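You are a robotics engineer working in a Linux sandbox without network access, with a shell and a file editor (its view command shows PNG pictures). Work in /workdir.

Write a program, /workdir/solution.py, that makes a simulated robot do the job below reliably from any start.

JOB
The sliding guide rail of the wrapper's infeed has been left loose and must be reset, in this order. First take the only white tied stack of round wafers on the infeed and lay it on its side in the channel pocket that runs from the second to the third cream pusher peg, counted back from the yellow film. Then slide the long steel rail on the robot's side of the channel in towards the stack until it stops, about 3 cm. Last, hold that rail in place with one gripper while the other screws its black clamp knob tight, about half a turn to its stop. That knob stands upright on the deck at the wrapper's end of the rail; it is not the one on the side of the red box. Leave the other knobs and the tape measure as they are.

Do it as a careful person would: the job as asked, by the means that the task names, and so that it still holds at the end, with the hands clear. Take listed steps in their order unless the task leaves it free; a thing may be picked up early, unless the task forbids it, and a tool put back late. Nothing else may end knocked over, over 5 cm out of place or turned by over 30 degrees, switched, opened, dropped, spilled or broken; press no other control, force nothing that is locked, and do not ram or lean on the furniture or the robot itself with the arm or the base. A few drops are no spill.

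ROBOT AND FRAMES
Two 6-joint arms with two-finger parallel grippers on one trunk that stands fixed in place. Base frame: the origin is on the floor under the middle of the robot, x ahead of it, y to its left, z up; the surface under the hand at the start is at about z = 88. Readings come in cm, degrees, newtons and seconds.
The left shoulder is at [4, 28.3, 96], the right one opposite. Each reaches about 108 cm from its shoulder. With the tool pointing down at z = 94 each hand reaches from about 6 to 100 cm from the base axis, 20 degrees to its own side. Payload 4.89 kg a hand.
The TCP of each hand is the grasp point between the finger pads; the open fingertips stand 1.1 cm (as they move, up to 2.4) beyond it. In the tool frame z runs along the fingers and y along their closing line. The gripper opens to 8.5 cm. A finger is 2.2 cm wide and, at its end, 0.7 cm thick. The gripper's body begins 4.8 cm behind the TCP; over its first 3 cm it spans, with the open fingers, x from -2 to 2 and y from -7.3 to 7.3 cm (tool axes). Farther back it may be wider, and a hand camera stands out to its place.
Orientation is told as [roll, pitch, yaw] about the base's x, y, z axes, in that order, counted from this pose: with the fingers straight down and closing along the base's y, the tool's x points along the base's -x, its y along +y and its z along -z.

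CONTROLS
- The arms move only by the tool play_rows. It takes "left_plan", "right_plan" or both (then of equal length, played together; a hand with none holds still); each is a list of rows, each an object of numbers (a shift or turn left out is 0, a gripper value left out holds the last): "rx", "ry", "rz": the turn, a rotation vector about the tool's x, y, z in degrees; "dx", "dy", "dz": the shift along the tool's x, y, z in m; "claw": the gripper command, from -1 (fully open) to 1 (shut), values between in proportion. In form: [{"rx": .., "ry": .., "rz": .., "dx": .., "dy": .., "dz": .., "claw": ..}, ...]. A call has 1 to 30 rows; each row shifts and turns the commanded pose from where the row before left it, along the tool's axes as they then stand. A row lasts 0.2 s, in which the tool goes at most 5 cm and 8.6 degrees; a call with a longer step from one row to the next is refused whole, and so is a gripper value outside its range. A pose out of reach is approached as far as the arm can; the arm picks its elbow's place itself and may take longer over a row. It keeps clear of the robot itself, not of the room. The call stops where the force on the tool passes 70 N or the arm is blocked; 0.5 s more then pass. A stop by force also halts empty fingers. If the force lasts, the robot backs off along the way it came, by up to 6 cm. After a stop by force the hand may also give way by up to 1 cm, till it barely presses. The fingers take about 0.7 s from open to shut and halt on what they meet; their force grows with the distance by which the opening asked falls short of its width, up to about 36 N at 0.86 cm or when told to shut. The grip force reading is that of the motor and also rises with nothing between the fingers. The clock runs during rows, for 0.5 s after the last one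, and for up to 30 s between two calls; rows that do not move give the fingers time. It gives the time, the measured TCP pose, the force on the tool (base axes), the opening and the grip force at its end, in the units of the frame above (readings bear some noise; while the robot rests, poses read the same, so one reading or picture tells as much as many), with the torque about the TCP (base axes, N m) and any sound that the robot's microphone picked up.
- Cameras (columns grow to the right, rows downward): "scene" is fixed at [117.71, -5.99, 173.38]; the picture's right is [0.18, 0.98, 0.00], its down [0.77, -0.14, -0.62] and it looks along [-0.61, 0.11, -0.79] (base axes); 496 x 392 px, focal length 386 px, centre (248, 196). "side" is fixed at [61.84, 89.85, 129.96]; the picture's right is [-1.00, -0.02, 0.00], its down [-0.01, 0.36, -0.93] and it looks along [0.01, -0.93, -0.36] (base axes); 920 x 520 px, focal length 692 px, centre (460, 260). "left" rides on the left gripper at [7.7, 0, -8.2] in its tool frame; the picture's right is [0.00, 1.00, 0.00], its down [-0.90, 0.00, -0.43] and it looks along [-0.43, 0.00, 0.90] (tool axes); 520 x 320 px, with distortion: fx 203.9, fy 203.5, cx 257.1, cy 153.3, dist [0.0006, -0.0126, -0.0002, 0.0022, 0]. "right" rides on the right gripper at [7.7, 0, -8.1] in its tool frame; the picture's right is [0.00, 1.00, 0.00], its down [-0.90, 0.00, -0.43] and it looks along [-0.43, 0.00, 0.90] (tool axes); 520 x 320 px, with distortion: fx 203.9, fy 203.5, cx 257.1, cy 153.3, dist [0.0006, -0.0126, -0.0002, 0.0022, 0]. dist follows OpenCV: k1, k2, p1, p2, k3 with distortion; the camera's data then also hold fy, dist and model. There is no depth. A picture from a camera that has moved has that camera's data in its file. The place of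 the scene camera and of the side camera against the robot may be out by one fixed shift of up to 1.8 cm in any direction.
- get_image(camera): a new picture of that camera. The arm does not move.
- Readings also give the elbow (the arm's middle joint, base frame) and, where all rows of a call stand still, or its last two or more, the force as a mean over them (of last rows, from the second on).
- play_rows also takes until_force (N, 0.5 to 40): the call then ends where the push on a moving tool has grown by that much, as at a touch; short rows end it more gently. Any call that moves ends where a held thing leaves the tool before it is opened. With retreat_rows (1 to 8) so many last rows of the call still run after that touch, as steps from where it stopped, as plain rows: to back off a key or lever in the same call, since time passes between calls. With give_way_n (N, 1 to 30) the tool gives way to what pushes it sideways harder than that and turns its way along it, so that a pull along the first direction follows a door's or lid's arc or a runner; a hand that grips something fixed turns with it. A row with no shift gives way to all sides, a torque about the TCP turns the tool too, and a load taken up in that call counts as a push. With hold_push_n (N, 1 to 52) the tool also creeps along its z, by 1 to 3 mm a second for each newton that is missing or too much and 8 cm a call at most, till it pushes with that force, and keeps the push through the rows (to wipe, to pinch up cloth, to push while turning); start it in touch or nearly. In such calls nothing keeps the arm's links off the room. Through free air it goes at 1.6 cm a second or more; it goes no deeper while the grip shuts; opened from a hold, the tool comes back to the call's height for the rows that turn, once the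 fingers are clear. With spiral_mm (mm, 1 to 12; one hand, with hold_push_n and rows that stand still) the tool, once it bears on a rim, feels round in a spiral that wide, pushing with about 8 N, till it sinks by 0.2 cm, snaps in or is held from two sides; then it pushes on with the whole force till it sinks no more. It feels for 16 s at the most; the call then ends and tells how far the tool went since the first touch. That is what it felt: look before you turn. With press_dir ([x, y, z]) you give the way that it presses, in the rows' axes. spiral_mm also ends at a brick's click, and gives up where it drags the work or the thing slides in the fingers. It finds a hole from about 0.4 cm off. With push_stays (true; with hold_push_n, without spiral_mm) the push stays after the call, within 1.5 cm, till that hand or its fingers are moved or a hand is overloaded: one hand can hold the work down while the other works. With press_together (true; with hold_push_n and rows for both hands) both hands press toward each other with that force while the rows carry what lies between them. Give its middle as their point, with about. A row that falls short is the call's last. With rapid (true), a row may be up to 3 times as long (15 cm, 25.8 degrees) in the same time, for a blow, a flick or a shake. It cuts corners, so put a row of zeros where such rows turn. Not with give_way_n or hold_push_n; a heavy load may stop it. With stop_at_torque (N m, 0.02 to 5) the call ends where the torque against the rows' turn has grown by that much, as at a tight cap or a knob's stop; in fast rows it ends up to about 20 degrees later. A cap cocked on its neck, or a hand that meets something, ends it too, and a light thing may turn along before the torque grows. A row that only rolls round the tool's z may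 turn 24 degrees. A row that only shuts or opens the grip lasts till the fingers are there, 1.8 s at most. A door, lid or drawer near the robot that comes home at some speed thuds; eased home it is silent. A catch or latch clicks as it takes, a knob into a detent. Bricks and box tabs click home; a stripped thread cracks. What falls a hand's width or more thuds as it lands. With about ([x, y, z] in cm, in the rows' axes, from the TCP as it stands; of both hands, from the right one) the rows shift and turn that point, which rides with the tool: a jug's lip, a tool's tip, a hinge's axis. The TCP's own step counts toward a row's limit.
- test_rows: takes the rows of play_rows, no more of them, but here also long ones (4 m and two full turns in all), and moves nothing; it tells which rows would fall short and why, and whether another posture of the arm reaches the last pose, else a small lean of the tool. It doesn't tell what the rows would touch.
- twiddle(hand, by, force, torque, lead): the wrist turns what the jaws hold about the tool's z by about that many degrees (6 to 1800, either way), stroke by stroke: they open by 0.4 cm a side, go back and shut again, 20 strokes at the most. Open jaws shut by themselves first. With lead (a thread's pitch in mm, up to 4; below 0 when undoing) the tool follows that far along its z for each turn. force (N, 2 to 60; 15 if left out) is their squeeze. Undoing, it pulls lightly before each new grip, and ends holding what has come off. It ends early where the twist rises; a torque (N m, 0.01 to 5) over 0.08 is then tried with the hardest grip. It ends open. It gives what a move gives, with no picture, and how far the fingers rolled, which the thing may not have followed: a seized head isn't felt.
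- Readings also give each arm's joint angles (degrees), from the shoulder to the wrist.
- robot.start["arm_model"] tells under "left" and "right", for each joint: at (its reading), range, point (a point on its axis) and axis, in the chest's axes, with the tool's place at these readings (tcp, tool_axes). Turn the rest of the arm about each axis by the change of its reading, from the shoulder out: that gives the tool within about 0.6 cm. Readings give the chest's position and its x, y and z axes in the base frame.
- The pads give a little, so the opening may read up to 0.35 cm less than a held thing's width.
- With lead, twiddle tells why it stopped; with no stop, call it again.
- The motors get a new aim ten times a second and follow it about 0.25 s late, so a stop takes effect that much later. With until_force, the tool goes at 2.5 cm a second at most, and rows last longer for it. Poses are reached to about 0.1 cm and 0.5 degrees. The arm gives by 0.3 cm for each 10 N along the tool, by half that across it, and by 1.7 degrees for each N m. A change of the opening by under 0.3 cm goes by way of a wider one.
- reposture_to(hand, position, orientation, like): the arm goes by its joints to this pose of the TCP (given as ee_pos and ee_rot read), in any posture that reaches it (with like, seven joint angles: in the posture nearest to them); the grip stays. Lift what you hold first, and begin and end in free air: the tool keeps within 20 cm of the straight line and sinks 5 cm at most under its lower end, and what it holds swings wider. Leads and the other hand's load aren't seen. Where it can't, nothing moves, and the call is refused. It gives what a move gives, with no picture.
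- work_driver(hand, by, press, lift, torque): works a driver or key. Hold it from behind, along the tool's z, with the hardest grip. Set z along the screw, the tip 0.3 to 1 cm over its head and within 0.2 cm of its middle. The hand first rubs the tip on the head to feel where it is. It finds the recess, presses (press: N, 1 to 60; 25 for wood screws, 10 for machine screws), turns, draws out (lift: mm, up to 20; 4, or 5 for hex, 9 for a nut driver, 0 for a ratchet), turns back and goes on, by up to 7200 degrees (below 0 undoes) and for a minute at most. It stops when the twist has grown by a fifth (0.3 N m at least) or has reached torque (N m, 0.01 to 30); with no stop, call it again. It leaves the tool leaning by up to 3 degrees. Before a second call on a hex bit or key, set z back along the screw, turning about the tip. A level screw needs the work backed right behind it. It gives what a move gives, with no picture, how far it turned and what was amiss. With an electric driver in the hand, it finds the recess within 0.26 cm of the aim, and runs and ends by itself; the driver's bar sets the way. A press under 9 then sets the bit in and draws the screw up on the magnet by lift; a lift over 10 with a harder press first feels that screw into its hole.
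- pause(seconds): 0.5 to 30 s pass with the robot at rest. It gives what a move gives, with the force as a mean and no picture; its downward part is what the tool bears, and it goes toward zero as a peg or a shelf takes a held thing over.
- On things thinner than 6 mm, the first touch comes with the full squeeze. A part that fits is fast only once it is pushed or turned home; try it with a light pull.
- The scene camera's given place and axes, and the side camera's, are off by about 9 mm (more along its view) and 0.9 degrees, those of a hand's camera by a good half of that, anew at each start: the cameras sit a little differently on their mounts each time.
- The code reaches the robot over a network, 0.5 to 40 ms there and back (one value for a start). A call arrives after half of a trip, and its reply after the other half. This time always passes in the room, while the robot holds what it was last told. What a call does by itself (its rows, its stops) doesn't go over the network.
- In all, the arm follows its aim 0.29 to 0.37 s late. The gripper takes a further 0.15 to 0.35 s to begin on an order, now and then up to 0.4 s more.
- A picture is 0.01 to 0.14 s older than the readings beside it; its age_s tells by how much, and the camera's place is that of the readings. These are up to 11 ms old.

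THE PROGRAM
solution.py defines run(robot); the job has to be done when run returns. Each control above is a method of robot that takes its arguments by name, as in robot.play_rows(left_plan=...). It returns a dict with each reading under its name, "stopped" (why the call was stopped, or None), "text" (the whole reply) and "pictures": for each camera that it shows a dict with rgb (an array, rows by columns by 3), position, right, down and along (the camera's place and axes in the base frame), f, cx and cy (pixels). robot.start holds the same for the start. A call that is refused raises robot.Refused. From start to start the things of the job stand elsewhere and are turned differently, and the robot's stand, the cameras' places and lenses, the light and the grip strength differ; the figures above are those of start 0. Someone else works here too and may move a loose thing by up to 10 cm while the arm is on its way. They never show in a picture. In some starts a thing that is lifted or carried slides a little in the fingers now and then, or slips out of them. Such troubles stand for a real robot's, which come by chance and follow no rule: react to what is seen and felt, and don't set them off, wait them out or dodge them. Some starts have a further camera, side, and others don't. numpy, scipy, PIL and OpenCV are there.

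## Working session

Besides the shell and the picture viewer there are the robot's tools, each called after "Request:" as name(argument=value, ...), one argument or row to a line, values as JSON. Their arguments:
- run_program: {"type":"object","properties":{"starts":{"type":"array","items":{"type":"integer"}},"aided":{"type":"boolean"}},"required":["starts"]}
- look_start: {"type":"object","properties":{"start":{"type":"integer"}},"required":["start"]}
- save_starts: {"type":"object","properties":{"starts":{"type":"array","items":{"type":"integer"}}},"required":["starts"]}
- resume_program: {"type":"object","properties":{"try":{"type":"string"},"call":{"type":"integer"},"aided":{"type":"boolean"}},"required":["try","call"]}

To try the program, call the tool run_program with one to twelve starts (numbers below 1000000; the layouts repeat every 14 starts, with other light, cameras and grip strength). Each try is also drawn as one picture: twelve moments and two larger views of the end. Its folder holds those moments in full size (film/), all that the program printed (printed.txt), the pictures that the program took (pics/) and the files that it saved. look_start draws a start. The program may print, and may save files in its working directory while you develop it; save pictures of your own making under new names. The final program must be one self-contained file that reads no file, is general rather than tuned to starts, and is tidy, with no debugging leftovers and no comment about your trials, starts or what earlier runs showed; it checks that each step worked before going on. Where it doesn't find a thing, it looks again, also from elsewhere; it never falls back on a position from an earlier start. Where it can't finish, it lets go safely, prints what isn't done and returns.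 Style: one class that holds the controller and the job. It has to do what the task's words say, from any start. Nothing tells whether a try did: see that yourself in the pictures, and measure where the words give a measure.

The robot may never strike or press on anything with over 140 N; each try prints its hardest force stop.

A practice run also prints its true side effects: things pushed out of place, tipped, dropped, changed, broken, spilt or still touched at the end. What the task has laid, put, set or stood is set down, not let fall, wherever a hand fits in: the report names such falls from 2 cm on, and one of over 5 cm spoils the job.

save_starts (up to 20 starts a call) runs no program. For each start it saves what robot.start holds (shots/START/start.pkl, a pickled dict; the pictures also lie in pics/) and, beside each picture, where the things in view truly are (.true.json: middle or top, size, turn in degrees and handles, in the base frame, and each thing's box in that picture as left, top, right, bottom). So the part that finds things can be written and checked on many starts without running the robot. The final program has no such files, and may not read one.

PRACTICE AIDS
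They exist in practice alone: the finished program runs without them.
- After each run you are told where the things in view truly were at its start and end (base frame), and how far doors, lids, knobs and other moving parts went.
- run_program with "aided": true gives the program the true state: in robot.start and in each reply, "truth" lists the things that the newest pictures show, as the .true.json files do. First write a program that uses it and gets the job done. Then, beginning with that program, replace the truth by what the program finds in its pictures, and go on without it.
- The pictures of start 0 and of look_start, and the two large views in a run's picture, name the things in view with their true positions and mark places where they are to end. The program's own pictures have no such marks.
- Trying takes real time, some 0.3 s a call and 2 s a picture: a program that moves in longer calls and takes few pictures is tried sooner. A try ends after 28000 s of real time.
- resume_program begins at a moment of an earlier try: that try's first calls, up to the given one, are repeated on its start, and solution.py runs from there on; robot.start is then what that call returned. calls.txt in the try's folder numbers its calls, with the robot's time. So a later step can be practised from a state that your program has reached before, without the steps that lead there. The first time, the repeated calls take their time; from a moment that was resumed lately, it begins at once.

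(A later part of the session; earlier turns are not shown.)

```bash
cd /workdir && sed -n 430,900p main.py
```

```text
            knob = self.knob_from_above(knob) if score > 0 else None
            if knob is not None:
                return knob
        raise RuntimeError('the clamp knob was not found')

    def stack_score(self, views, stacks):
        """How well each stack fits the views: ribs across its axis, edges round it, a plain upper end."""
        yaw, pitch = np.radians(stacks[:, 3:]).T
        axis = np.stack([np.cos(yaw) * np.cos(pitch), np.sin(yaw) * np.cos(pitch), -np.sin(pitch)], -1)[:, None, None]
        centre = stacks[:, None, None, :3]
        along = np.linspace(-0.9, 0.9, 11)[:, None, None] * STACK_HALF * axis
        both, sweep = np.array([[-1], [1]]), np.radians(np.linspace(-57, 57, 7))[:, None]
        ends, circle = both[:, None] * axis, np.radians(np.arange(0, 360, 20))[:, None]
        upper_end = centre + STACK_HALF * axis * np.sign(axis[..., 2:])

        def stripes(view, points, direction):
            """How clearly the picture is striped along the lines that the points form in that direction."""
            pixels = self.pixels(view, points)
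            tangent = unit(np.gradient(pixels, axis=direction)) @ [1, -1j]
            return -seen_mean((self.sample(view.ribs, pixels) * tangent ** 2).real, (1, 2))

        def contrast(view, points, out):
            step = self.read(view, 'level', points - 0.2 * out) - self.read(view, 'level', points + 0.2 * out)
            return np.tanh(step / 0.2)

        scores = []
        for view in views:
            sight = self.eye(view) - centre
            side = unit(np.cross(axis, sight))
            front = np.cross(side, axis)
            arc = centre + STACK_RADIUS * (np.cos(sweep) * front + np.sin(sweep) * side)
            graze = np.minimum(STACK_RADIUS / (sight * front).sum(axis=-1, keepdims=True), 1)
            out = graze * front + np.sqrt(1 - graze ** 2) * both * side
            flanks = centre + along + STACK_RADIUS * out
            body = (0.4 * seen_mean(self.read(view, 'wafer', arc + along), (1, 2), 0.7)
                    + 0.4 * stripes(view, arc + along, 2))
            edges = (0.3 * stripes(view, flanks, 1) + 0.3 * stripes(view, flanks + 0.3 * out, 1)
                     + 0.2 * seen_mean(abs(seen_mean(contrast(view, flanks, out), 1)), 1)
                     + 0.15 * seen_mean(contrast(view, arc + STACK_HALF * ends, ends), (1, 2)))
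            spokes = np.cos(circle) * front + np.sin(circle) * side
            face = self.read(view, 'level', upper_end + np.array([1.6, 2.9])[:, None, None] * spokes)
            rough = abs(face - seen_mean(face, (1, 2))[:, None, None]).clip(0, 0.2)
            face = (1.3 * seen_mean(contrast(view, upper_end + STACK_RADIUS * spokes, 1.7 * spokes), (1, 2), 0.6)
                    - 2.5 * seen_mean(rough, (1, 2)))
            share = (axis[..., 2] * (unit(self.eye(view) - upper_end) * axis).sum(axis=-1)).clip(0)[:, 0, 0]
            scores.append((1 - share) * (body + edges * (body / 0.25).clip(0, 1)) + share * np.nan_to_num(face))
        return seen_mean(np.array(scores), 0)

    def fit_stack(self, views, guess):
        """The stack near the guess and its score; one that lies flat or stands upright keeps doing so."""
        flat, upright = guess[2] == STACK_RADIUS, guess[4] == UPRIGHT
        spans = [0.8, 0.8, 1, 0, 0] if upright else [0.8, 0.8, 0, 8, 0] if flat else [0.8, 0.8, 1, 8, 12]
        return self.climb(lambda stacks: self.stack_score(views, stacks), guess, spans)

    def ribbed_spots(self, views):
        """The two places on the infeed that look most like wafers."""
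        spots = grid(steps(-30, 12, 1.0), steps(self.film + 5, self.film + 150, 1.0), [6.5]).reshape(-1, 3)
        patch = spots[:, None] + grid(steps(-2, 2, 1.0), steps(-2, 2, 1.0), [0]).reshape(-1, 3)
        texture = seen_mean(np.array([seen_mean(self.read(view, 'wafer', patch), 1, 0.7) for view in views]), 0)
        return self.peaks(spots, texture, 2, 5.0)

    def stack_in(self, views, spots):
        """The likeliest stack near the spots or upright in the channel, and its score; flat if in doubt."""
        def best_of(trials):
            trials = np.reshape(trials, (-1, 5))
            return self.fit_stack(views, trials[np.nan_to_num(self.stack_score(views, trials)).argmax()])

        def lying(height, pitches):
            return [grid(x + steps(-2.8, 2.8, 0.7), y + steps(-3, 3, 1.0), [height], steps(-90, 78, 12), pitches)
                    for x, y, *_ in spots]

        flat = best_of(lying(STACK_RADIUS, [0]))
        ys = self.eye(views[0])[1] + steps(-20, 20, 0.5)
        others = (best_of(grid(steps(-3.5, 0.5, 0.5), ys, [STACK_HALF - 0.7], [0], [UPRIGHT])),
                  best_of(lying(STACK_RADIUS + 1.5, [-22, 22])), best_of(lying(STACK_RADIUS + RAIL_HEIGHT, [0])))
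        clearly = [(stack, score) for stack, score in others
                   if score > flat[1] + 0.05 and (stack[2] > STACK_RADIUS + 0.7 or stack[4] == UPRIGHT)]
        return max([flat, *clearly], key=lambda fit: fit[1])

    def hand_over(self, y):
        """The hand that serves the channel at y; the other is taken out of its way."""
        hand, other = HANDS if self.to_base(y * ALONG)[1] > 0 else HANDS[::-1]
        self.move({other: self.parked(other)})
        return hand

    def look_closely(self, stack):
        """Two low views of the stack's place, far enough apart to tell its height."""
        y = max(stack[1], self.pegs[1])
        hand, x = self.hand_over(y), min(stack[0] - 1, LOOK_X + 4)
        self.move({hand: self.overhead(y, x)})
        return [self.look({hand: (np.array([x, y + offset, CLOSE_Z]), tool_axes())})[0] for offset in (-4, 4)]

    def find_stack(self, near):
        """The stack and close views of it; the search begins at the given y."""
        places = [(near, LOOK_X), *((y, x) for x in (LOOK_X, LOOK_X - 14) for y in self.pegs[1:6] + 10)]
        for y, x in places:
            y = max(y, self.pegs[1])
            views = self.look({self.hand_over(y): self.overhead(y, x)})
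            stack, score = self.stack_in(views, self.ribbed_spots(views))
            for _ in range(2 if score > STACK_SEEN / 2 else 0):
                views, guess = self.look_closely(stack), stack
                stack, score = self.stack_in(views, [guess])
                if score < STACK_SEEN:
                    break
                if np.linalg.norm(stack[:2] - guess[:2]) < 2.5:
                    return stack, views
        raise RuntimeError('the wafer stack was not found')

    def find_channel(self):
        for hand in HANDS:
            self.add_view(hand, self.robot.start['pictures'][hand])
        for x in (58, 72, 82, 64):
            views = self.look({'left': (np.array([x, 32, 28]), tool_axes()),
                               'right': (np.array([x, -8, 28]), tool_axes())})
            if len(self.views) > 2 * len(HANDS):
                for hand in HANDS:
                    self.calibrate(hand)
                if self.align_with_slot([self.add_layers(view) for view in views],
                                        steps(x - 14, x + 20, 0.1), steps(-10, 10, 1)):
                    return
        raise RuntimeError('the channel was not found')

    def find_film(self):
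        views = []
        for x, y, yaw in ((-20, -14, -45), (-14, -14, -65), (-26, -18, -30), (-8, -8, -80)):
            views += self.look({'right': (np.array([x, y, 28]), tool_axes(pitch=-25, yaw=yaw))})
            self.film = self.film_mouth(views)
            if self.film is not None and len(views) > 1:
                return
        raise RuntimeError('the film was not found')

    def survey(self):
        """Finds the channel, the film, the pegs and the rail; returns about where along them the stack lies."""
        self.find_channel()
        self.find_film()
        views = []
        for x, shift in ((LOOK_X, 0), (LOOK_X + 3, 6), (LOOK_X - 3, -5)):
            for y in (self.film + 46 + shift, self.film + 26 + shift):
                views += self.look({'left': self.overhead(y + 45, x), 'right': self.overhead(y, x)})
            for hand in HANDS:
                self.calibrate(hand)
            if self.align_with_slot(views, steps(-3, 4, 0.1), steps(-1, 1, 0.1)):
                self.pegs = self.find_pegs(views)
                self.rail_edge = None if self.pegs is None else self.find_rail_edge(views)
                if self.rail_edge is not None:
                    self.pocket = self.pegs[1:3].mean()
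                    return self.ribbed_spots(views)[0][1]
        raise RuntimeError('the pegs and the rail were not found')

    # ---------------------------------------------------------------- the stack

    @staticmethod
    def finger_points(opening):
        """Points on the tips and backs of both fingers, in the tool's axes."""
        heights = np.r_[steps(0, 1.5, 0.25), steps(2, 4.5, 0.3125)]
        thickness = np.r_[0, 0.35, np.interp(heights, *FINGER_PROFILE)]
        depths = np.interp(opening, *TIP_REACH) - np.r_[0, 0, heights]
        return np.array([(x, side * (opening / 2 + y), z) for side in (1, -1) for x in (-1.1, 0, 1.1)
                         for y, z in zip(thickness, depths)])

    def clearance(self, points):
        """Signed distance of each point from the rails and the nearest peg."""
        peg = self.pegs[abs(self.pegs - points[..., 1].mean()).argmin()]
        boxes = [((x, peg, 0), (RAIL_WIDTH / 2, 100, RAIL_HEIGHT))
                 for x in (self.rail_edge - RAIL_WIDTH / 2, FAR_WALL + RAIL_WIDTH / 2)]
        boxes.append(((0, peg, 0), (*PEG_HALF, PEG_HEIGHT)))
        gaps = [abs(points - centre) - half for centre, half in boxes]
        return np.min([np.linalg.norm(gap.clip(0), axis=-1) + gap.max(axis=-1).clip(max=0) for gap in gaps], axis=0)

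    @staticmethod
    def skew(stack):
        """By how much the stack is steeper than the hand will follow."""
        return stack[4] - np.clip(stack[4], -MOST_PITCH, MOST_PITCH)

    def grasps(self, stack):
        """Places, tool axes and openings that get round the stack clear of the rails and pegs, the best first.

        The fingers close across the stack's axis; a steep stack is taken askew, near its upper end.
        """
        lying = Rotation.from_euler('yz', stack[[4, 3]], degrees=True).as_matrix()
        skew = self.skew(stack)
        trials = grid(steps(-2, 2, 1.0), steps(-0.3, 0.3, 0.1), steps(0.4, 1.2, 0.1)).reshape(-1, 3)
        along, aside, depth = trials.T
        on_axis = stack[:3] + np.outer(along - 2.3 * np.sin(np.radians(skew)), lying[:, 0])
        offsets = trials * [0, 1, 1] - np.interp(2 * STACK_RADIUS, *TIP_REACH) * UP
        found = []
        for lean in steps(-27, 27, 3):
            tool = lying @ Rotation.from_euler('x', lean, degrees=True).as_matrix() @ tool_axes(pitch=-skew)
            places, best = on_axis + offsets @ tool.T, (-np.inf,)
            for opening in (FULL_OPENING, 8.2, 7.9):
                fingers = np.vstack([self.finger_points(opening), self.finger_points(2 * STACK_RADIUS)])
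                room = self.clearance(places[:, None] + fingers @ tool.T).min(axis=1)
                slack = opening / 2 - STACK_RADIUS - abs(aside)
                merit = (4 * np.minimum(room, 0.22) + 1.5 * np.minimum(room, 0.35) + 0.3 * np.minimum(room, 0.8)
                         + 2 * np.minimum(slack, 0.2) + slack + 1.5 * np.minimum(depth, 0.7) + 0.5 * depth
                         - 0.04 * abs(along) - 0.002 * abs(lean) + 0.4 * min(tool[0, 2], 0.2))
                index = merit.argmax()
                if merit[index] > best[0]:
                    best = merit[index], room[index], (places[index], tool, opening)
            found.append(best)
        return [grasp for _, room, grasp in sorted(found, key=lambda best: -best[0]) if room > -0.1]

    def plan_grasp(self, hand, stack):
        """The best grasp that the hand can come straight in to, or None."""
        for place, tool, opening in self.grasps(stack):
            if all(self.reachable(hand, (place - back * tool[:, 2], tool)) for back in (8.5, 0)):
                return place, tool, opening
        return None

    def pick_stack(self, hand, stack, views):
        """Grips the stack; returns it as last seen, or None if it has to be found anew."""
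        grasp = self.plan_grasp(hand, stack)
        if grasp:
            place, tool, _ = grasp
            closer, = self.look({hand: (place - 8.5 * tool[:, 2], tool)})
            again, score = self.fit_stack([closer], stack)
            moved = np.linalg.norm(np.cross(unit(stack[:3] - self.eye(closer)), again[:3] - stack[:3]))
            if score < STACK_SEEN or moved > 1.2 or abs(again[3] - stack[3]) > 12:
                return None
            stack = self.fit_stack([*views, closer, closer], stack)[0]
            grasp = self.plan_grasp(hand, stack)
        if grasp:
            place, tool, opening = grasp
            self.grip(hand, opening)
            self.move({hand: (place - 7 * tool[:, 2], tool)}, 1.0)
            if self.approach(hand, (place, tool)):
                self.grip(hand, 0)
                if self.holds_stack(hand):
                    return stack
            self.release(hand, opening)
        if self.rail_edge < stack[0] < FAR_WALL:
            self.nudge(hand, stack)
        return None

    def nudge(self, hand, stack):
        """Pushes the stack to where the fingers have more room: away from a peg, or from the rail to the slot."""
        off_peg = stack[1] - self.pegs[abs(self.pegs - stack[1]).argmin()]
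        if abs(off_peg) < STACK_HALF + 0.7:
            way, behind, distance = np.copysign(ALONG, off_peg), STACK_HALF + 3.3, STACK_HALF + 2.5 - abs(off_peg)
        elif stack[0] < -0.8 and abs(stack[3]) > 65:
            way, behind, distance = ACROSS, STACK_RADIUS + 1.1, -stack[0]
        else:
            return
        touch, tool = np.r_[stack[:2], RAIL_HEIGHT + 2.7] - behind * way, tool_axes(pitch=-15 * abs(way[1]))
        self.move({hand: (touch - 2.5 * way - 8 * tool[:, 2], tool)})
        self.grip(hand, STACK_HALF)
        if self.feel(hand, (touch - 2.5 * way, tool)) < 0.5:
            self.feel(hand, (touch + distance * way, tool), 2 * TOUCH_FORCE)
            self.shift(hand, -way)
        self.draw_back(hand)

    def path_to_pocket(self, hand, stack, middle):
        """Places of the held stack, tool axes and strides that take it low along the channel to the pocket."""
        x, y, z = stack[:3]
        side = 1 if stack[3] > 0 else -1
        picked, tool = self.pose(hand)[1], tool_axes(-side * LAY_LEAN, 0, side * 90)
        nearer = 1 if hand == 'left' else -1
        spots = [self.pocket + nearer * offset for offset in (0, 1, 2, 3, self.pegs[1] - self.pegs[0] - 3.5)]
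        goal = next((spot for spot in spots
                     if self.reachable(hand, ([LAY_X + 1, spot, CARRY_Z] - tool @ middle, tool))), spots[-1])
        lifted = CARRY_Z if self.rail_edge < x < FAR_WALL and z < STACK_RADIUS + 2 else CARRY_Z + 1.5
        return (((x, y, lifted), picked, 1.0), ((LANE_X, y, lifted), tool, 1.0),
                ((LANE_X, goal, CARRY_Z), tool, 2.0), ((LAY_X, goal, CARRY_Z), tool, 1.0))

    def path_to_level(self, hand, stack):
        """The same for a stack that stood or leant: it is turned onto its side between the nearest pegs.

        Over the pocket the wrist leans only a little towards the film, which overhangs the channel.
        """
        side = 1 if (hand == 'left' if stack[4] == UPRIGHT else stack[3] > 0) else -1
        gaps = (self.pegs[1:-1] + self.pegs[2:]) / 2
        y = gaps[abs(gaps - stack[1]).argmin()]
        y, most_lean = (y + 3, 32) if side < 0 and y < self.pegs[2] else (y, 50)
        picked = self.pose(hand)[1]
        level = tool_axes(-side * 8, np.clip(-self.skew(stack), -25, most_lean), side * 90)
        free = (self.rail_edge + FAR_WALL) / 2 + 0.3, y, stack[2] + 3
        return (stack[:3] + 3 * UP, picked, 1.0), (free, picked, 1.0), (free, level, 1.0)

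    def carry_stack(self, hand, stack):
        """Carries the held stack while it stays in the fingers and meets nothing; tells whether it can be laid."""
        place, tool = self.pose(hand)
        middle = (stack[:3] - place) @ tool * [1, 0, 1]
        steep = abs(self.skew(stack)) > 8
        path = self.path_to_level(hand, stack) if steep else self.path_to_pocket(hand, stack, middle)
        for point, axes, stride in path:
            if not (self.move({hand: (point - axes @ middle, axes)}, stride) and self.holds_stack(hand)):
                return False
        return not steep

    def set_down(self):
        """Lowers the stack till it touches and lets go; tells whether it was held till then."""
        hand, self.carrier = self.carrier, None
        if self.holds_stack(hand):
            place, tool = self.pose(hand)
            self.feel(hand, (place * [1, 1, 0] + 3 * UP, tool))
        held = self.holds_stack(hand)
        if held:
            self.release(hand, min(self.opening(hand) + 0.75, FULL_OPENING))
        else:
            self.shift(hand, 4 * UP, 1.0)
            self.release(hand)
        return held

    def in_pocket(self, stack):
        room = (self.pegs[2] - self.pegs[1]) / 2 - STACK_HALF - 1.2
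        return (abs(stack[1] - self.pocket) < room and -1.5 < stack[0] < 1 and stack[2] < STACK_RADIUS + 0.5
                and abs(half_turn(stack[3] - 90)) < 10 and abs(stack[4]) < 5)

    def lay_stack(self, near):
        """Lays the stack in the pocket till pictures show it there; one that fell or tipped in is laid anew."""
        redo = False
        for _ in range(16):
            stack, views = self.find_stack(near)
            if self.in_pocket(stack) and not redo:
                return
            hand, redo = views[0].hand, False
            stack = self.pick_stack(hand, stack, views)
            if stack is not None:
                self.carrier = hand
                carried = self.carry_stack(hand, stack)
                redo = not (self.set_down() and carried)
            place = self.pose(hand)[0]
            self.shift(hand, (LOOK_Z - place[2]) * UP)
            near = place[1]
        raise RuntimeError('the stack could not be laid in the pocket')

    # ---------------------------------------------------------------- the rail and the knob

    def grip_rail(self):
        """Grips the rail from above with the left hand, beside the pocket and between two pegs."""
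        tool = tool_axes(yaw=90)
        for offset in (6, 11, 16):
            place = np.array([self.rail_edge - RAIL_WIDTH / 2, self.pegs[2] + offset, RAIL_HEIGHT - 0.3])
            self.move({'left': (place + 12 * UP, tool)})
            self.move({'left': (place + 6 * UP, tool)})
            if self.approach('left', (place, tool)):
                self.grip('left', 0)
                if self.holds('left', RAIL_WIDTH):
                    return
            self.release('left')
        raise RuntimeError('the rail could not be gripped')

    def slide_rail(self):
        """Pushes the rail in to its stop and keeps it there."""
        self.grip_rail()
        place, tool = self.pose('left')
        for force in (28, 35, 40):
            short = self.feel('left', (place + (RAIL_TRAVEL + 1.5) * ACROSS, tool), force)
            travel = RAIL_TRAVEL + 1.5 - short
            if short > 0.2 and travel > RAIL_TRAVEL - 0.4 and self.holds('left', RAIL_WIDTH):
                self.shift('left', 0.2 * ACROSS)
                return
        raise RuntimeError('the rail went %.1f cm and did not come to its stop' % travel)

    def stroke(self, knob, angle):
        """Grips the knob and turns it clockwise till it stiffens, then firmly on; tells whether it had hold."""
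        place, tool = np.array([*knob[:2], KNOB_HEIGHT + 0.4]), tool_axes(yaw=angle / 2)
        self.move({'right': (place + 6 * UP, tool)})
        self.grip('right', KNOB_OPENING)
        held = self.approach('right', (place, tool))
        if held:
            self.grip('right', 0)
            held = self.holds('right', 2 * (KNOB_RADIUS + LOBE_DEPTH))
        if held:
            for turn, torque in ((angle, STIFF_TORQUE), (35, MOST_TORQUE)):
                self.state = self.robot.play_rows(right_plan=[{'rz': 7.0}] * round(turn / 7), stop_at_torque=torque)
        self.grip('right', KNOB_OPENING)
        self.settle('right')
        self.draw_back('right')
        return held

    def tighten_knob(self, knob):
        """Screws the knob down until a picture shows that a further stroke does not move its lobes on."""
        pitch = 360 / KNOB_LOBES
        for count, angle in enumerate((180, 90, 90, 90, 90, 90)):
            if not self.holds('left', RAIL_WIDTH):
                raise RuntimeError('the rail is no longer held')
            held = self.stroke(knob, angle)
            seen = self.knob_from_above(knob)
            if seen is not None:
                advance = (knob[2] - seen[2] + pitch / 2) % pitch - pitch / 2
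                knob = seen
                if held and count > 0 and abs(advance) < 2.5:
                    return
        raise RuntimeError('the knob was not seen to come to its stop')

    def let_go(self):
        """Frees both hands and takes them clear of the machine."""
        if self.carrier:
            self.set_down()
        for hand in HANDS:
            if self.pose(hand)[0][2] < 10:
                self.release(hand)
        if self.pegs is not None:
            self.move({hand: self.parked(hand) for hand in HANDS})

    def inspect(self):
        """The steps that a last look does not show to have held."""
        hand = self.hand_over(self.pocket)
        edge = self.find_rail_edge([self.look({hand: self.overhead(self.pocket + offset)})[0] for offset in (0, 6)])
        held = (self.in_pocket(self.find_stack(self.pocket)[0]),
                edge is not None and edge > self.rail_edge + RAIL_TRAVEL - 0.6)
        return [step for step, seen in zip(JOB, held) if not seen]

    def run(self):
        to_do = list(JOB)
        try:
            near = self.survey()
            knob = self.find_knob()
            self.lay_stack(near)
            to_do.pop(0)
            self.slide_rail()
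            to_do.pop(0)
            self.tighten_knob(knob)
            to_do.pop(0)
            self.release('left')
            to_do = self.inspect()
        except (RuntimeError, self.robot.Refused) as trouble:
            print('Stopped: %s.' % trouble)
        try:
            self.let_go()
        except self.robot.Refused as trouble:
            print('Stopped: %s.' % trouble)
            to_do.append('taking the hands clear')
        print('Not done: %s.' % ', '.join(to_do) if to_do else 'Done.')


def run(robot):
    RailReset(robot).run()
```

```bash
cd /workdir && cat dev/hooks.py && cat dev/story.py && cat dev/edit.py && cat dev/kin.py && ls
```

```text
# ---- development hooks (never in the final file)
import inspect, pickle, time
np.set_printoptions(precision=2, suppress=True, linewidth=200)


class Spy:
    def __init__(self, robot, job):
        self._r, self.start, self.Refused, self.job = robot, robot.start, robot.Refused, job
        self.shots, self.log = [], open('log.txt', 'w')
        self.truth = {t['name']: t for t in robot.start.get('truth', [])}

    def __getattr__(self, name):
        def call(**kw):
            r = getattr(self._r, name)(**kw)
            tag = '/'.join(f.function for f in reversed(inspect.stack(0)[1:7]) if f.function not in ('run', '<listcomp>', 'call', 'traced', '<genexpr>', '<module>'))
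            if name == 'get_image':
                for t in r.get('truth', []):
                    self.truth[t['name']] = t
                self.shots.append(dict(tag=tag, cam=kw['camera'], pic=r['pictures'][kw['camera']], truth=r.get('truth', [])))
            elif name == 'test_rows':
                print(tag, r['text'][:200], file=self.log)
            else:
                hs = [h for h in HANDS if h + '_plan' in kw]
                print('%6.1f' % r['clock'], tag, {k: v for k, v in kw.items() if 'plan' not in k}, *['%s %s %s F%s T%s w%.2f g%.1f' % (h[0], r[h + '_ee_pos'], r[h + '_ee_rot'], r[h + '_contact_force'], r[h + '_wrist_torque'], r[h + '_grip_width'], r[h + '_gripper_force']) for h in (hs or HANDS)], r['stopped'] or '', 'OUT OF REACH' if 'out of reach' in r['text'] else '', file=self.log)
                if r['stopped']:
                    print('       TEXT', r['text'][:400].replace('\n', ' | '), file=self.log)
            self.log.flush()
            return r
        return call


def run(robot):
    spy = Spy(robot, None)
    job = RailReset(spy)

    def trace(name):
        f = getattr(job, name)
        def traced(*a, **k):
            t0 = time.process_time()
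            r = f(*a, **k)
            x = r
            if name == 'plan_grasp' and r:
                x = (r[0] - a[1][:3]) @ r[1], Rotation.from_matrix(r[1] @ np.diag([-1, 1, -1])).as_euler('xyz', degrees=True), r[2]
            if name == 'fit_stack':
                if inspect.stack(0)[1].function == 'pick_stack' and len(a[0]) == 1:
                    print('   => closer', r[0] - a[1], round(float(r[1]), 2), file=spy.log)
                return r
            if name in ('knob_in',):
                x = job.to_base([*r[0][:2], r[0][2] if name == 'fit_stack' else 0]), r[0][2:], round(float(r[1]), 2)
            if name in ('stack_in', 'find_stack'):
                t = spy.truth.get('fanned tied wafer stack')
                x = r[0], round(float(r[1]), 2) if name == 'stack_in' else '', 'TRUE', t and (job.to_deck(t['centre']), t['yaw'], t['tilt'])
            if name == 'pick_stack':
                t = spy.truth.get('fanned tied wafer stack')
                x = r, 'TRUE', t and (job.to_deck(t['centre']), t['yaw'], t['tilt'])
            if name == 'align_with_slot':
                x = r, job.origin, np.degrees(job.axes[1, 0])
            if name == 'path_to_level':
                x = ''
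            print('   =>', name, x, '(%.1fs)' % (time.process_time() - t0), file=spy.log)
            return r
        setattr(job, name, traced)
    for name in ('align_with_slot', 'film_mouth', 'find_pegs', 'find_rail_edge', 'stack_in', 'knob_from_above', 'knob_in', 'plan_grasp', 'pick_stack', 'nudge', 'fit_stack', 'path_to_level', 'in_pocket', 'stroke'):
        trace(name)
    try:
        job.run()
    finally:
        pickle.dump(dict(start=dict(robot.start), shots=spy.shots, mounts=job.mounts), open('data2.pkl', 'wb'))
        spy.log.close()
import sys,glob,re
for f in sorted(glob.glob('/workdir/runs/%s/log.txt'%sys.argv[1]),key=lambda f:int(f.split('start')[1].split('/')[0])):
    L=open(f).read().split('\n'); print(f.split('/')[-2],open(f.replace('log.txt','printed.txt')).read().strip()[:90])
    last=None
    def c(l): return re.sub(r'\s+',' ',re.sub(r'array|np\.float64|[()\',]|\(\d+\.\ds\)','',l.split('=>')[1]))
    for l in L:
        if '=> stack_in' in l: last=c(l)
        if '=> in_pocket' in l: print('  ',last.replace(' stack_in','seen'),'IN' if 'True' in l else '')
        if re.search('=> (nudge|path_to_level)',l) or '=> pick_stack (None' in l: print('     ',c(l)[:16])
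        if 'stopped in' in l and 'TEXT' not in l and re.search('pick_stack|carry|nudge',l): print('      stop',l.split()[1].split('lay_stack/')[-1],re.search(r' [lr] (\[.*?\])',l).group(1),l.split('hand): ')[1][:30])
        if '=> closer' in l or '=> plan_grasp' in l and len(sys.argv)>2: print('     ',c(l))
        if 'blocked' in l and 'TEXT' not in l: print('   !!! BLOCKED',l[:90])
        if 'OUT OF' in l and 'look' not in l: print('      reach',l.split()[1][-40:])
class Ed:
    def __init__(s,f='/workdir/main.py'): s.f=f; s.t=open(f).read()
    def rep(s,a,b):
        assert s.t.count(a)==1,(s.t.count(a),a)
        s.t=s.t.replace(a,b)
    def method(s,name,new):
        import re
        m=re.search(r'(    @staticmethod\n)?    def %s\(.*?(?=\n    def |\n    @|\n    # ---|\n\ndef )'%name,s.t,re.S); assert m,name
        s.t=s.t[:m.start()]+new.strip('\n')+'\n'+s.t[m.end():]
    def save(s): open(s.f,'w').write(s.t)
"""Offline kinematic stand-in for the robot: finds moves that fall short."""
import sys,pickle,inspect; sys.path.insert(0,'/workdir')
import numpy as np, main as M
from types import SimpleNamespace
from scipy.spatial.transform import Rotation as R
S=pickle.load(open('/workdir/runs/013_start15/data2.pkl','rb'))['start']
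CACHE={}
IDX=[0,1,3,4,5,6]
def rot(a,t):
    K=np.array([[0,-a[2],a[1]],[a[2],0,-a[0]],[-a[1],a[0],0]]); return np.eye(3)+np.sin(t)*K+(1-np.cos(t))*K@K
class Arm:
    def __init__(s,h):
        m=S['arm_model'][h]; g=lambda k:np.array(m[k],float)[IDX]
        s.q0=np.radians(g('at')); s.lim=np.radians(g('range')); s.P=g('point')+[0,0,96]; s.A=g('axis'); s.tcp=np.array(m['tcp'])+[0,0,96]
        s.T=np.array(m['tool_axes']).T; s.q=s.q0.copy()
    def fk(s,q):
        Rm=np.eye(3); t=np.zeros(3); P=[];A=[]
        for p,a,d in zip(s.P,s.A,q-s.q0):
            P.append(Rm@p+t); A.append(Rm@a); r=rot(a,d); t=t+Rm@(p-r@p); Rm=Rm@r
        return Rm@s.tcp+t,Rm@s.T,np.array(P),np.array(A)
    def ik(s,q,p,T):
        q=q.copy()
        for _ in range(40):
            c,C,P,A=s.fk(q); D=T@C.T; w=0.5*np.array([D[2,1]-D[1,2],D[0,2]-D[2,0],D[1,0]-D[0,1]]); e=np.r_[p-c,20*w]
            if np.linalg.norm(e)<0.03: return q,True
            J=np.vstack([np.cross(A,c-P).T,20*A.T]); d=np.linalg.solve(J.T@J+0.3*np.eye(6),J.T@e)
            q=np.clip(q+d/max(1,abs(d).max()/0.2),s.lim[:,0],s.lim[:,1])
        return q,False
class Fake:
    Refused=Exception
    def __init__(s):
        s.arm={h:Arm(h) for h in M.HANDS}; s.w={h:8.5 for h in M.HANDS}; s.short=[]; s.width=7.4; s.housing=[]; s.start=s.reply()
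    def reply(s,text=''):
        r=dict(stopped=None,text=text)
        for h,a in s.arm.items():
            p,T,_,_=a.fk(a.q); r[h+'_ee_pos']=p; r[h+'_ee_rot']=R.from_matrix(T@np.diag([-1,1,-1])).as_euler('xyz',degrees=True); r[h+'_grip_width']=s.w[h]
        return r
    def go(s,h,rows,sub=1):
        a=s.arm[h]; q=a.q; p,T,_,_=a.fk(q)
        for r in rows:
            p=p+T@np.array([r.get(k,0) for k in('dx','dy','dz')])*100; T=T@R.from_rotvec([r.get(k,0) for k in('rx','ry','rz')],degrees=True).as_matrix()
            q2,ok=a.ik(q,p,T)
            if not ok: return q,False
            q=q2
            if sub and h=='right': s.housing.append(a.fk(q)[2][3:5])
        return q,True
    def play_rows(s,**k):
        text=''
        for h in M.HANDS:
            rows=k.get(h+'_plan')
            if not rows: continue
            if 'claw' in rows[0]: s.w[h]=(1-rows[0]['claw'])*4.25 or s.width; continue
            s.arm[h].q,ok=s.go(h,rows)
            if not ok:
                text='out of reach'; s.short.append(h[0]+':'+'/'.join(f.function for f in reversed(inspect.stack(0)[2:5]) if f.function not in('<module>','one')))
        return s.reply(text)
    def test_rows(s,**k):
        (n,rows),=k.items(); return dict(text='every row is in reach' if s.go(n[:-5],rows,0)[1] else 'short')
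    def pause(s,**k): return s.reply()
class Job(M.RailReset):
    def look(s,goals):
        s.move(goals); s.settle(*goals); return [SimpleNamespace(hand=h) for h in goals]
    def fit_stack(s,views,g): return g,1.0
    def grasps(s,st):
        peg=s.pegs[abs(s.pegs-st[1]).argmin()]; key=tuple(np.round(st-[0,peg,0,0,0],2))
        if key not in CACHE: CACHE[key]=[(p-peg*M.ALONG,t,o) for p,t,o in M.RailReset.grasps(s,st)]
        return [(p+peg*M.ALONG,t,o) for p,t,o in CACHE[key]]
    def eye(s,v): return np.array([0,0,30.])
    def nudge(s,h,st):
        n=len(s.robot.short); p=s.pose(h)[0]; M.RailReset.nudge(s,h,st); s.robot.short.append('NUDGE' if np.linalg.norm(p-s.pose(h)[0])>0.01 else 'STUCK')
def one(Xc,Yk,st):
    f=Fake(); j=Job(f); j.origin=np.array([Xc,0,88.]); j.pegs=Yk-6+21.5*np.arange(8); j.pocket=j.pegs[1:3].mean(); j.film=Yk-13.; j.rail_edge=-7.
    j.move({h:j.overhead(y) for h,y in(('left',Yk+78),('right',Yk+20))}); f.short=[]; f.housing=[]
    st=np.array(st,float); h=j.look_closely(st)[0].hand
    if j.pick_stack(h,st,[]) is not None:
        j.carrier=h; j.carry_stack(h,st); end=j.pose(h)[0]; j.set_down()
        if abs(j.skew(st))<=8 and abs(end[1]-j.pocket)>5.1: f.short.append('ENDS%+.0f'%(end[1]-j.pocket))
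    p=j.pose(h)[0]; j.shift(h,(M.LOOK_Z-p[2])*M.UP); j.look({j.hand_over(p[1]):j.overhead(max(p[1],j.pegs[1]))})
    H=np.array(f.housing).reshape(-1,3) if f.housing else np.zeros((1,3))
    H=H[(H[:,2]<128)&(H[:,0]>Xc-21)]
    return f.short,(H[:,1].min()-Yk if len(H) else 99)
def states(Yk):
    P=Yk-6+21.5*np.arange(8)
    for k in (1,2,3):
        for d in (5.5,10.75,16):
            y=P[k]+d
            for x in (-3.3,-2,-1.2,0):
                for yaw in (88,-88): yield 'along',[x,y,3.7,yaw,0]
            for yaw in (0,45,-45): yield 'cross',[-1.4,y,3.7,yaw,0]
            for x in (-3.2,-1.4,0.3): yield 'upright',[x,y,3.3,0,-90]
    for k in (1,2,3,4):
        for yaw in (86,-86):
            for d in (-3,3):
                if k>1 or d>0:
                    for pitch in (20,32): yield 'prop',[-3.3,P[k]+d,5.0,yaw,pitch*np.sign(d*yaw)]
            if k>1: yield 'wedge',[-3.7,P[k],6.1,yaw,0]
if __name__=='__main__':
    for Xc,Yk in eval(sys.argv[1]):
        print('==',Xc,Yk); lo=99
        for name,st in states(Yk):
            if len(sys.argv)>2 and name not in sys.argv[2]: continue
            short,near=one(Xc,Yk,st); short=[x for x in short if 'draw_back' not in x and 'look_closely' not in x and x[2:]!='shift']
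            if near<lo: lo,who=near,(name,st)
            if short and short!=['NUDGE']: print(name,np.round(st,1).tolist(),' '.join(short),flush=True)
        print('nearest wrist point to film',round(lo,1),who)
dev
dump.py
main.py
pics
runs
shots
solution.py
start0
```

```bash
cd /workdir && ls runs | tail -14 && ls runs/016_start99 && grep -n "slide_rail\|inspect\|find_rail_edge" runs/016_start99/log.txt | cut -c1-260; echo; for f in runs/01[1-6]*/log.txt; do echo -n "$(basename $(dirname $f)) "; grep "find_rail_edge" $f | awk '{printf "%s ", substr($3,1,6)}'; grep "slide_rail/feel/move " $f | sed -E 's/.* l (\[[^]]*\]).* F(\[[^]]*\]).* w([0-9.]*) g[0-9.]* *(.{0,14}).*/\1 \2 \4/' | tr '\n' ' '; echo; done
```

```text
015_start52
015_start71
016_start100
016_start101
016_start102
016_start103
016_start104
016_start105
016_start106
016_start107
016_start108
016_start109
016_start98
016_start99
calls.txt
data2.pkl
film
film.png
log.txt
pics
printed.txt
solution.py
18:   => find_rail_edge -7.049999999999869 (0.0s)
119: 149.8 slide_rail/grip_rail/move {} l [74.59, 8.02, 104.49] [-0.9, 1.4, 89.6] F[-6.0, 10.0, 3.7] T[-1.24, -0.58, -0.51] w8.30 g0.0  
120: 150.9 slide_rail/grip_rail/move {} l [74.53, 7.78, 98.39] [-0.1, 0.6, 90.3] F[-0.1, 0.4, 0.7] T[-0.01, -0.01, -0.03] w8.30 g0.0  
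121: 153.0 slide_rail/grip_rail/approach/feel/move {'until_force': 5.0} l [74.7, 7.85, 95.37] [0.0, -0.2, 90.2] F[-0.9, 0.2, -1.4] T[0.01, 0.05, -0.02] w8.30 g0.0  
122: 154.0 slide_rail/grip_rail/approach/settle {'seconds': 0.5} l [74.7, 7.85, 95.38] [0.0, -0.2, 90.2] F[-0.2, -1.0, 0.1] T[-0.02, -0.01, -0.02] w8.30 g0.0 r [82.16, -1.42, 102.91] [0.0, 0.0, 0.0] F[-0.5, 0.1, 0.6] T[-0.02, 0.03, 0.04] w8.52 g0.0  
123: 156.0 slide_rail/grip_rail/approach/feel/move {'until_force': 5.0} l [74.78, 7.77, 92.25] [0.0, -0.2, 90.2] F[-0.4, 0.1, 0.3] T[-0.01, 0.02, -0.01] w8.30 g0.0  
124: 158.2 slide_rail/grip_rail/grip {} l [74.76, 7.77, 92.23] [0.1, -0.1, 90.0] F[0.8, 0.2, -0.6] T[-0.05, -0.88, 0.07] w6.47 g30.3  
125: 160.3 slide_rail/feel/move {'until_force': 28} l [77.24, 7.74, 92.21] [0.5, -0.3, 90.0] F[-12.2, 1.3, 0.7] T[-0.14, -0.38, 0.0] w6.47 g29.9  OUT OF REACH
126: 161.3 slide_rail/feel/move/settle {'seconds': 0.5} l [77.31, 7.76, 92.21] [0.5, -0.1, 90.0] F[-9.1, 1.7, 3.5] T[0.02, 0.99, -0.07] w6.47 g29.8 r [82.13, -1.42, 102.93] [0.0, -0.1, 0.0] F[0.2, 0.8, -0.5] T[-0.03, -0.03, 0.0] w8.52 g0.1  
127: 162.1 slide_rail/shift/move {} l [77.34, 7.76, 92.2] [0.5, -0.1, 90.0] F[-10.2, 2.2, 3.7] T[-0.03, 0.25, 0.06] w6.47 g29.4  
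170: 222.3 inspect/hand_over/move {} l [56.77, 37.91, 107.24] [-0.1, 0.1, 0.3] F[0.4, -0.2, 0.6] T[0.0, 0.0, 0.01] w8.48 g0.0  
171: 225.4 inspect/look/move {} r [78.0, -9.08, 107.12] [0.2, 0.1, 0.3] F[-0.5, 0.3, 0.2] T[0.01, 0.01, -0.02] w8.51 g0.0  
172: 226.5 inspect/look/settle {'seconds': 0.5} l [56.77, 37.86, 107.26] [0.1, 0.3, 0.4] F[-0.5, 0.0, 0.8] T[-0.02, 0.0, -0.04] w8.48 g0.1 r [77.99, -9.08, 107.12] [0.2, 0.1, 0.3] F[-0.5, 0.1, -0.1] T[-0.01, 0.02, 0.02] w8.51 g0.0  
173: 227.6 inspect/look/move {} r [77.95, -2.93, 107.0] [0.0, 0.1, 0.2] F[0.7, -0.1, 0.3] T[0.01, -0.06, 0.0] w8.51 g0.1  
174: 228.6 inspect/look/settle {'seconds': 0.5} l [56.75, 37.9, 107.27] [0.1, 0.3, 0.4] F[0.6, -0.4, -0.7] T[0.02, 0.0, 0.01] w8.48 g0.1 r [77.93, -2.92, 106.99] [0.0, 0.1, 0.2] F[-0.4, -1.0, -0.4] T[0.01, -0.01, -0.01] w8.51 g0.0  
175:   => find_rail_edge -4.399999999999832 (0.0s)
176: 229.5 inspect/find_stack/hand_over/move {} l [56.75, 37.9, 107.27] [0.1, 0.3, 0.4] F[0.5, 0.1, -0.8] T[0.0, -0.02, -0.02] w8.48 g0.1  
177: 231.5 inspect/find_stack/look/move {} r [78.05, -8.75, 106.86] [-0.1, 0.2, -0.2] F[-0.1, -0.3, 0.0] T[0.03, -0.01, -0.03] w8.51 g0.1  
178: 232.5 inspect/find_stack/look/settle {'seconds': 0.5} l [56.76, 37.87, 107.27] [0.1, 0.3, 0.4] F[-0.4, -0.3, -0.2] T[0.01, -0.01, 0.03] w8.48 g0.2 r [78.05, -8.75, 106.86] [0.0, 0.2, -0.2] F[0.6, -0.4, 0.4] T[-0.01, 0.01, 0.0] w8.51 g0.1  
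180: 235.5 inspect/find_stack/look_closely/hand_over/move {} l [56.76, 37.87, 107.26] [0.1, 0.3, 0.4] F[-0.1, 1.0, 0.3] T[0.0, -0.01, -0.02] w8.48 g0.1  
181: 237.4 inspect/find_stack/look_closely/move {} r [81.99, -5.38, 107.09] [-0.1, -0.1, 0.2] F[-0.1, 0.0, 0.3] T[-0.01, -0.03, -0.02] w8.51 g0.1  
182: 239.4 inspect/find_stack/look_closely/look/move {} r [82.15, -9.23, 103.28] [-0.1, -0.1, 0.2] F[0.2, -0.5, 0.3] T[0.01, 0.03, -0.01] w8.51 g0.1  
183: 240.4 inspect/find_stack/look_closely/look/settle {'seconds': 0.5} l [56.76, 37.87, 107.26] [0.1, 0.3, 0.4] F[-0.6, -0.3, 0.2] T[-0.01, 0.0, 0.03] w8.48 g0.0 r [82.16, -9.24, 103.27] [-0.1, -0.1, 0.2] F[-0.4, -0.8, -0.9] T[0.01, -0.02, -0.02] w8.51 g0.0  
184: 242.5 inspect/find_stack/look_closely/look/move {} r [82.11, -1.33, 102.8] [-0.1, -0.1, 0.2] F[-0.9, -0.4, 0.5] T[-0.01, -0.01, 0.0] w8.51 g0.1  
185: 243.6 inspect/find_stack/look_closely/look/settle {'seconds': 0.5} l [56.7, 37.85, 107.23] [0.1, 0.3, 0.4] F[-0.2, -0.2, -0.6] T[0.01, 0.01, 0.0] w8.48 g0.1 r [82.11, -1.33, 102.8] [-0.1, -0.1, 0.2] F[-0.5, 0.6, -0.7] T[0.0, 0.02, -0.02] w8.51 g0.1  

011_start27 -6.949 -4.049 [67.77, -2.0, 92.16] [-0.6, 2.0, 0.1] stopped in row 
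011_start29 -6.999 -3.999 [77.78, 7.83, 92.03] [0.5, -0.4, -0.1] stopped in row 
011_start30 -6.949 -3.999 [77.75, 3.07, 92.21] [-3.6, 2.1, 4.6] stopped in row 
011_start31 -6.999 -3.949 [77.78, 8.1, 92.15] [-3.9, 1.8, -0.2] stopped in row 
011_start39 -7.049 -4.199 [67.76, 3.1, 92.14] [-1.2, 0.3, 0.4] stopped in row 
012_start15 -6.999 
012_start16 -6.999 -3.999 [77.75, 3.1, 92.1] [-4.2, 0.7, -0.9] stopped in row 
012_start30 -6.949 -3.999 [77.75, 3.1, 92.14] [-6.3, 2.5, 2.8] stopped in row 
013_start15 -6.999 
013_start43 -6.999 -4.049 [77.78, 7.99, 92.16] [-1.9, 0.1, 0.0] stopped in row 
013_start44 -7.099 -4.249 [77.76, 3.04, 92.34] [-2.0, 2.1, 1.0] stopped in row 
013_start45 -6.949 -4.049 [77.78, 7.94, 91.98] [-6.2, -1.7, 0.1] stopped in row 
014_start15 -6.999 -3.999 [77.75, 7.95, 92.13] [-4.9, -0.6, -0.3] stopped in row 
014_start46 -6.999 -4.049 [72.76, 2.95, 92.09] [-6.4, 2.0, 0.4] stopped in row 
014_start50 -6.999 -4.049 [72.77, 8.17, 92.09] [-4.8, 2.1, -0.2] stopped in row 
014_start57 -7.099 -4.299 [77.78, 7.98, 92.21] [-2.1, -2.0, 3.2] stopped in row 
015_start44 -7.149 -4.249 [77.76, 3.01, 92.21] [-5.8, 1.5, 1.5] stopped in row 
015_start50 -6.999 -4.049 [72.77, 8.0, 92.16] [-3.2, 3.0, 0.4] stopped in row 
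015_start52 -7.049 -4.099 [72.78, 3.02, 92.09] [-3.4, 1.9, 0.8] stopped in row 
015_start71 -7.049 -4.049 [77.78, 8.02, 92.09] [-2.7, 1.5, 1.7] stopped in row 
016_start100 -7.049 -4.049 [77.76, 3.09, 92.01] [-4.2, -0.6, 3.3] stopped in row 
016_start101 -7.049 -3.999 [77.77, 7.98, 92.03] [-1.5, -1.5, -0.6] stopped in row 
016_start102 -6.999 -4.049 [72.77, 2.91, 92.11] [-2.1, -0.7, 2.1] stopped in row 
016_start103 -7.049 -3.999 [72.76, -1.99, 92.22] [-4.9, 1.3, 3.0] stopped in row 
016_start104 -6.999 -3.999 [72.77, 3.13, 92.15] [-3.1, 3.3, -0.5] stopped in row 
016_start105 -6.999 -4.099 [67.78, 3.18, 92.01] [-1.6, -1.8, 0.8] stopped in row 
016_start106 -6.999 -3.999 [72.76, 7.96, 92.16] [-7.2, 0.4, 3.8] stopped in row 
016_start107 -7.099 -3.999 [72.74, 2.82, 92.09] [-3.2, 3.2, 0.3] stopped in row 
016_start108 -6.999 -4.149 [72.76, 2.99, 92.06] [-2.8, -0.6, -0.6] stopped in row 
016_start109 -6.949 -4.049 [67.78, 2.91, 92.27] [-1.8, 3.0, 0.8] stopped in row 
016_start98 -6.999 -3.949 [72.77, 7.98, 92.12] [-2.5, 0.4, 0.5] stopped in row 
016_start99 -7.049 -4.399 [77.24, 7.74, 92.21] [-12.2, 1.3, 0.7] OUT OF REACH 
```

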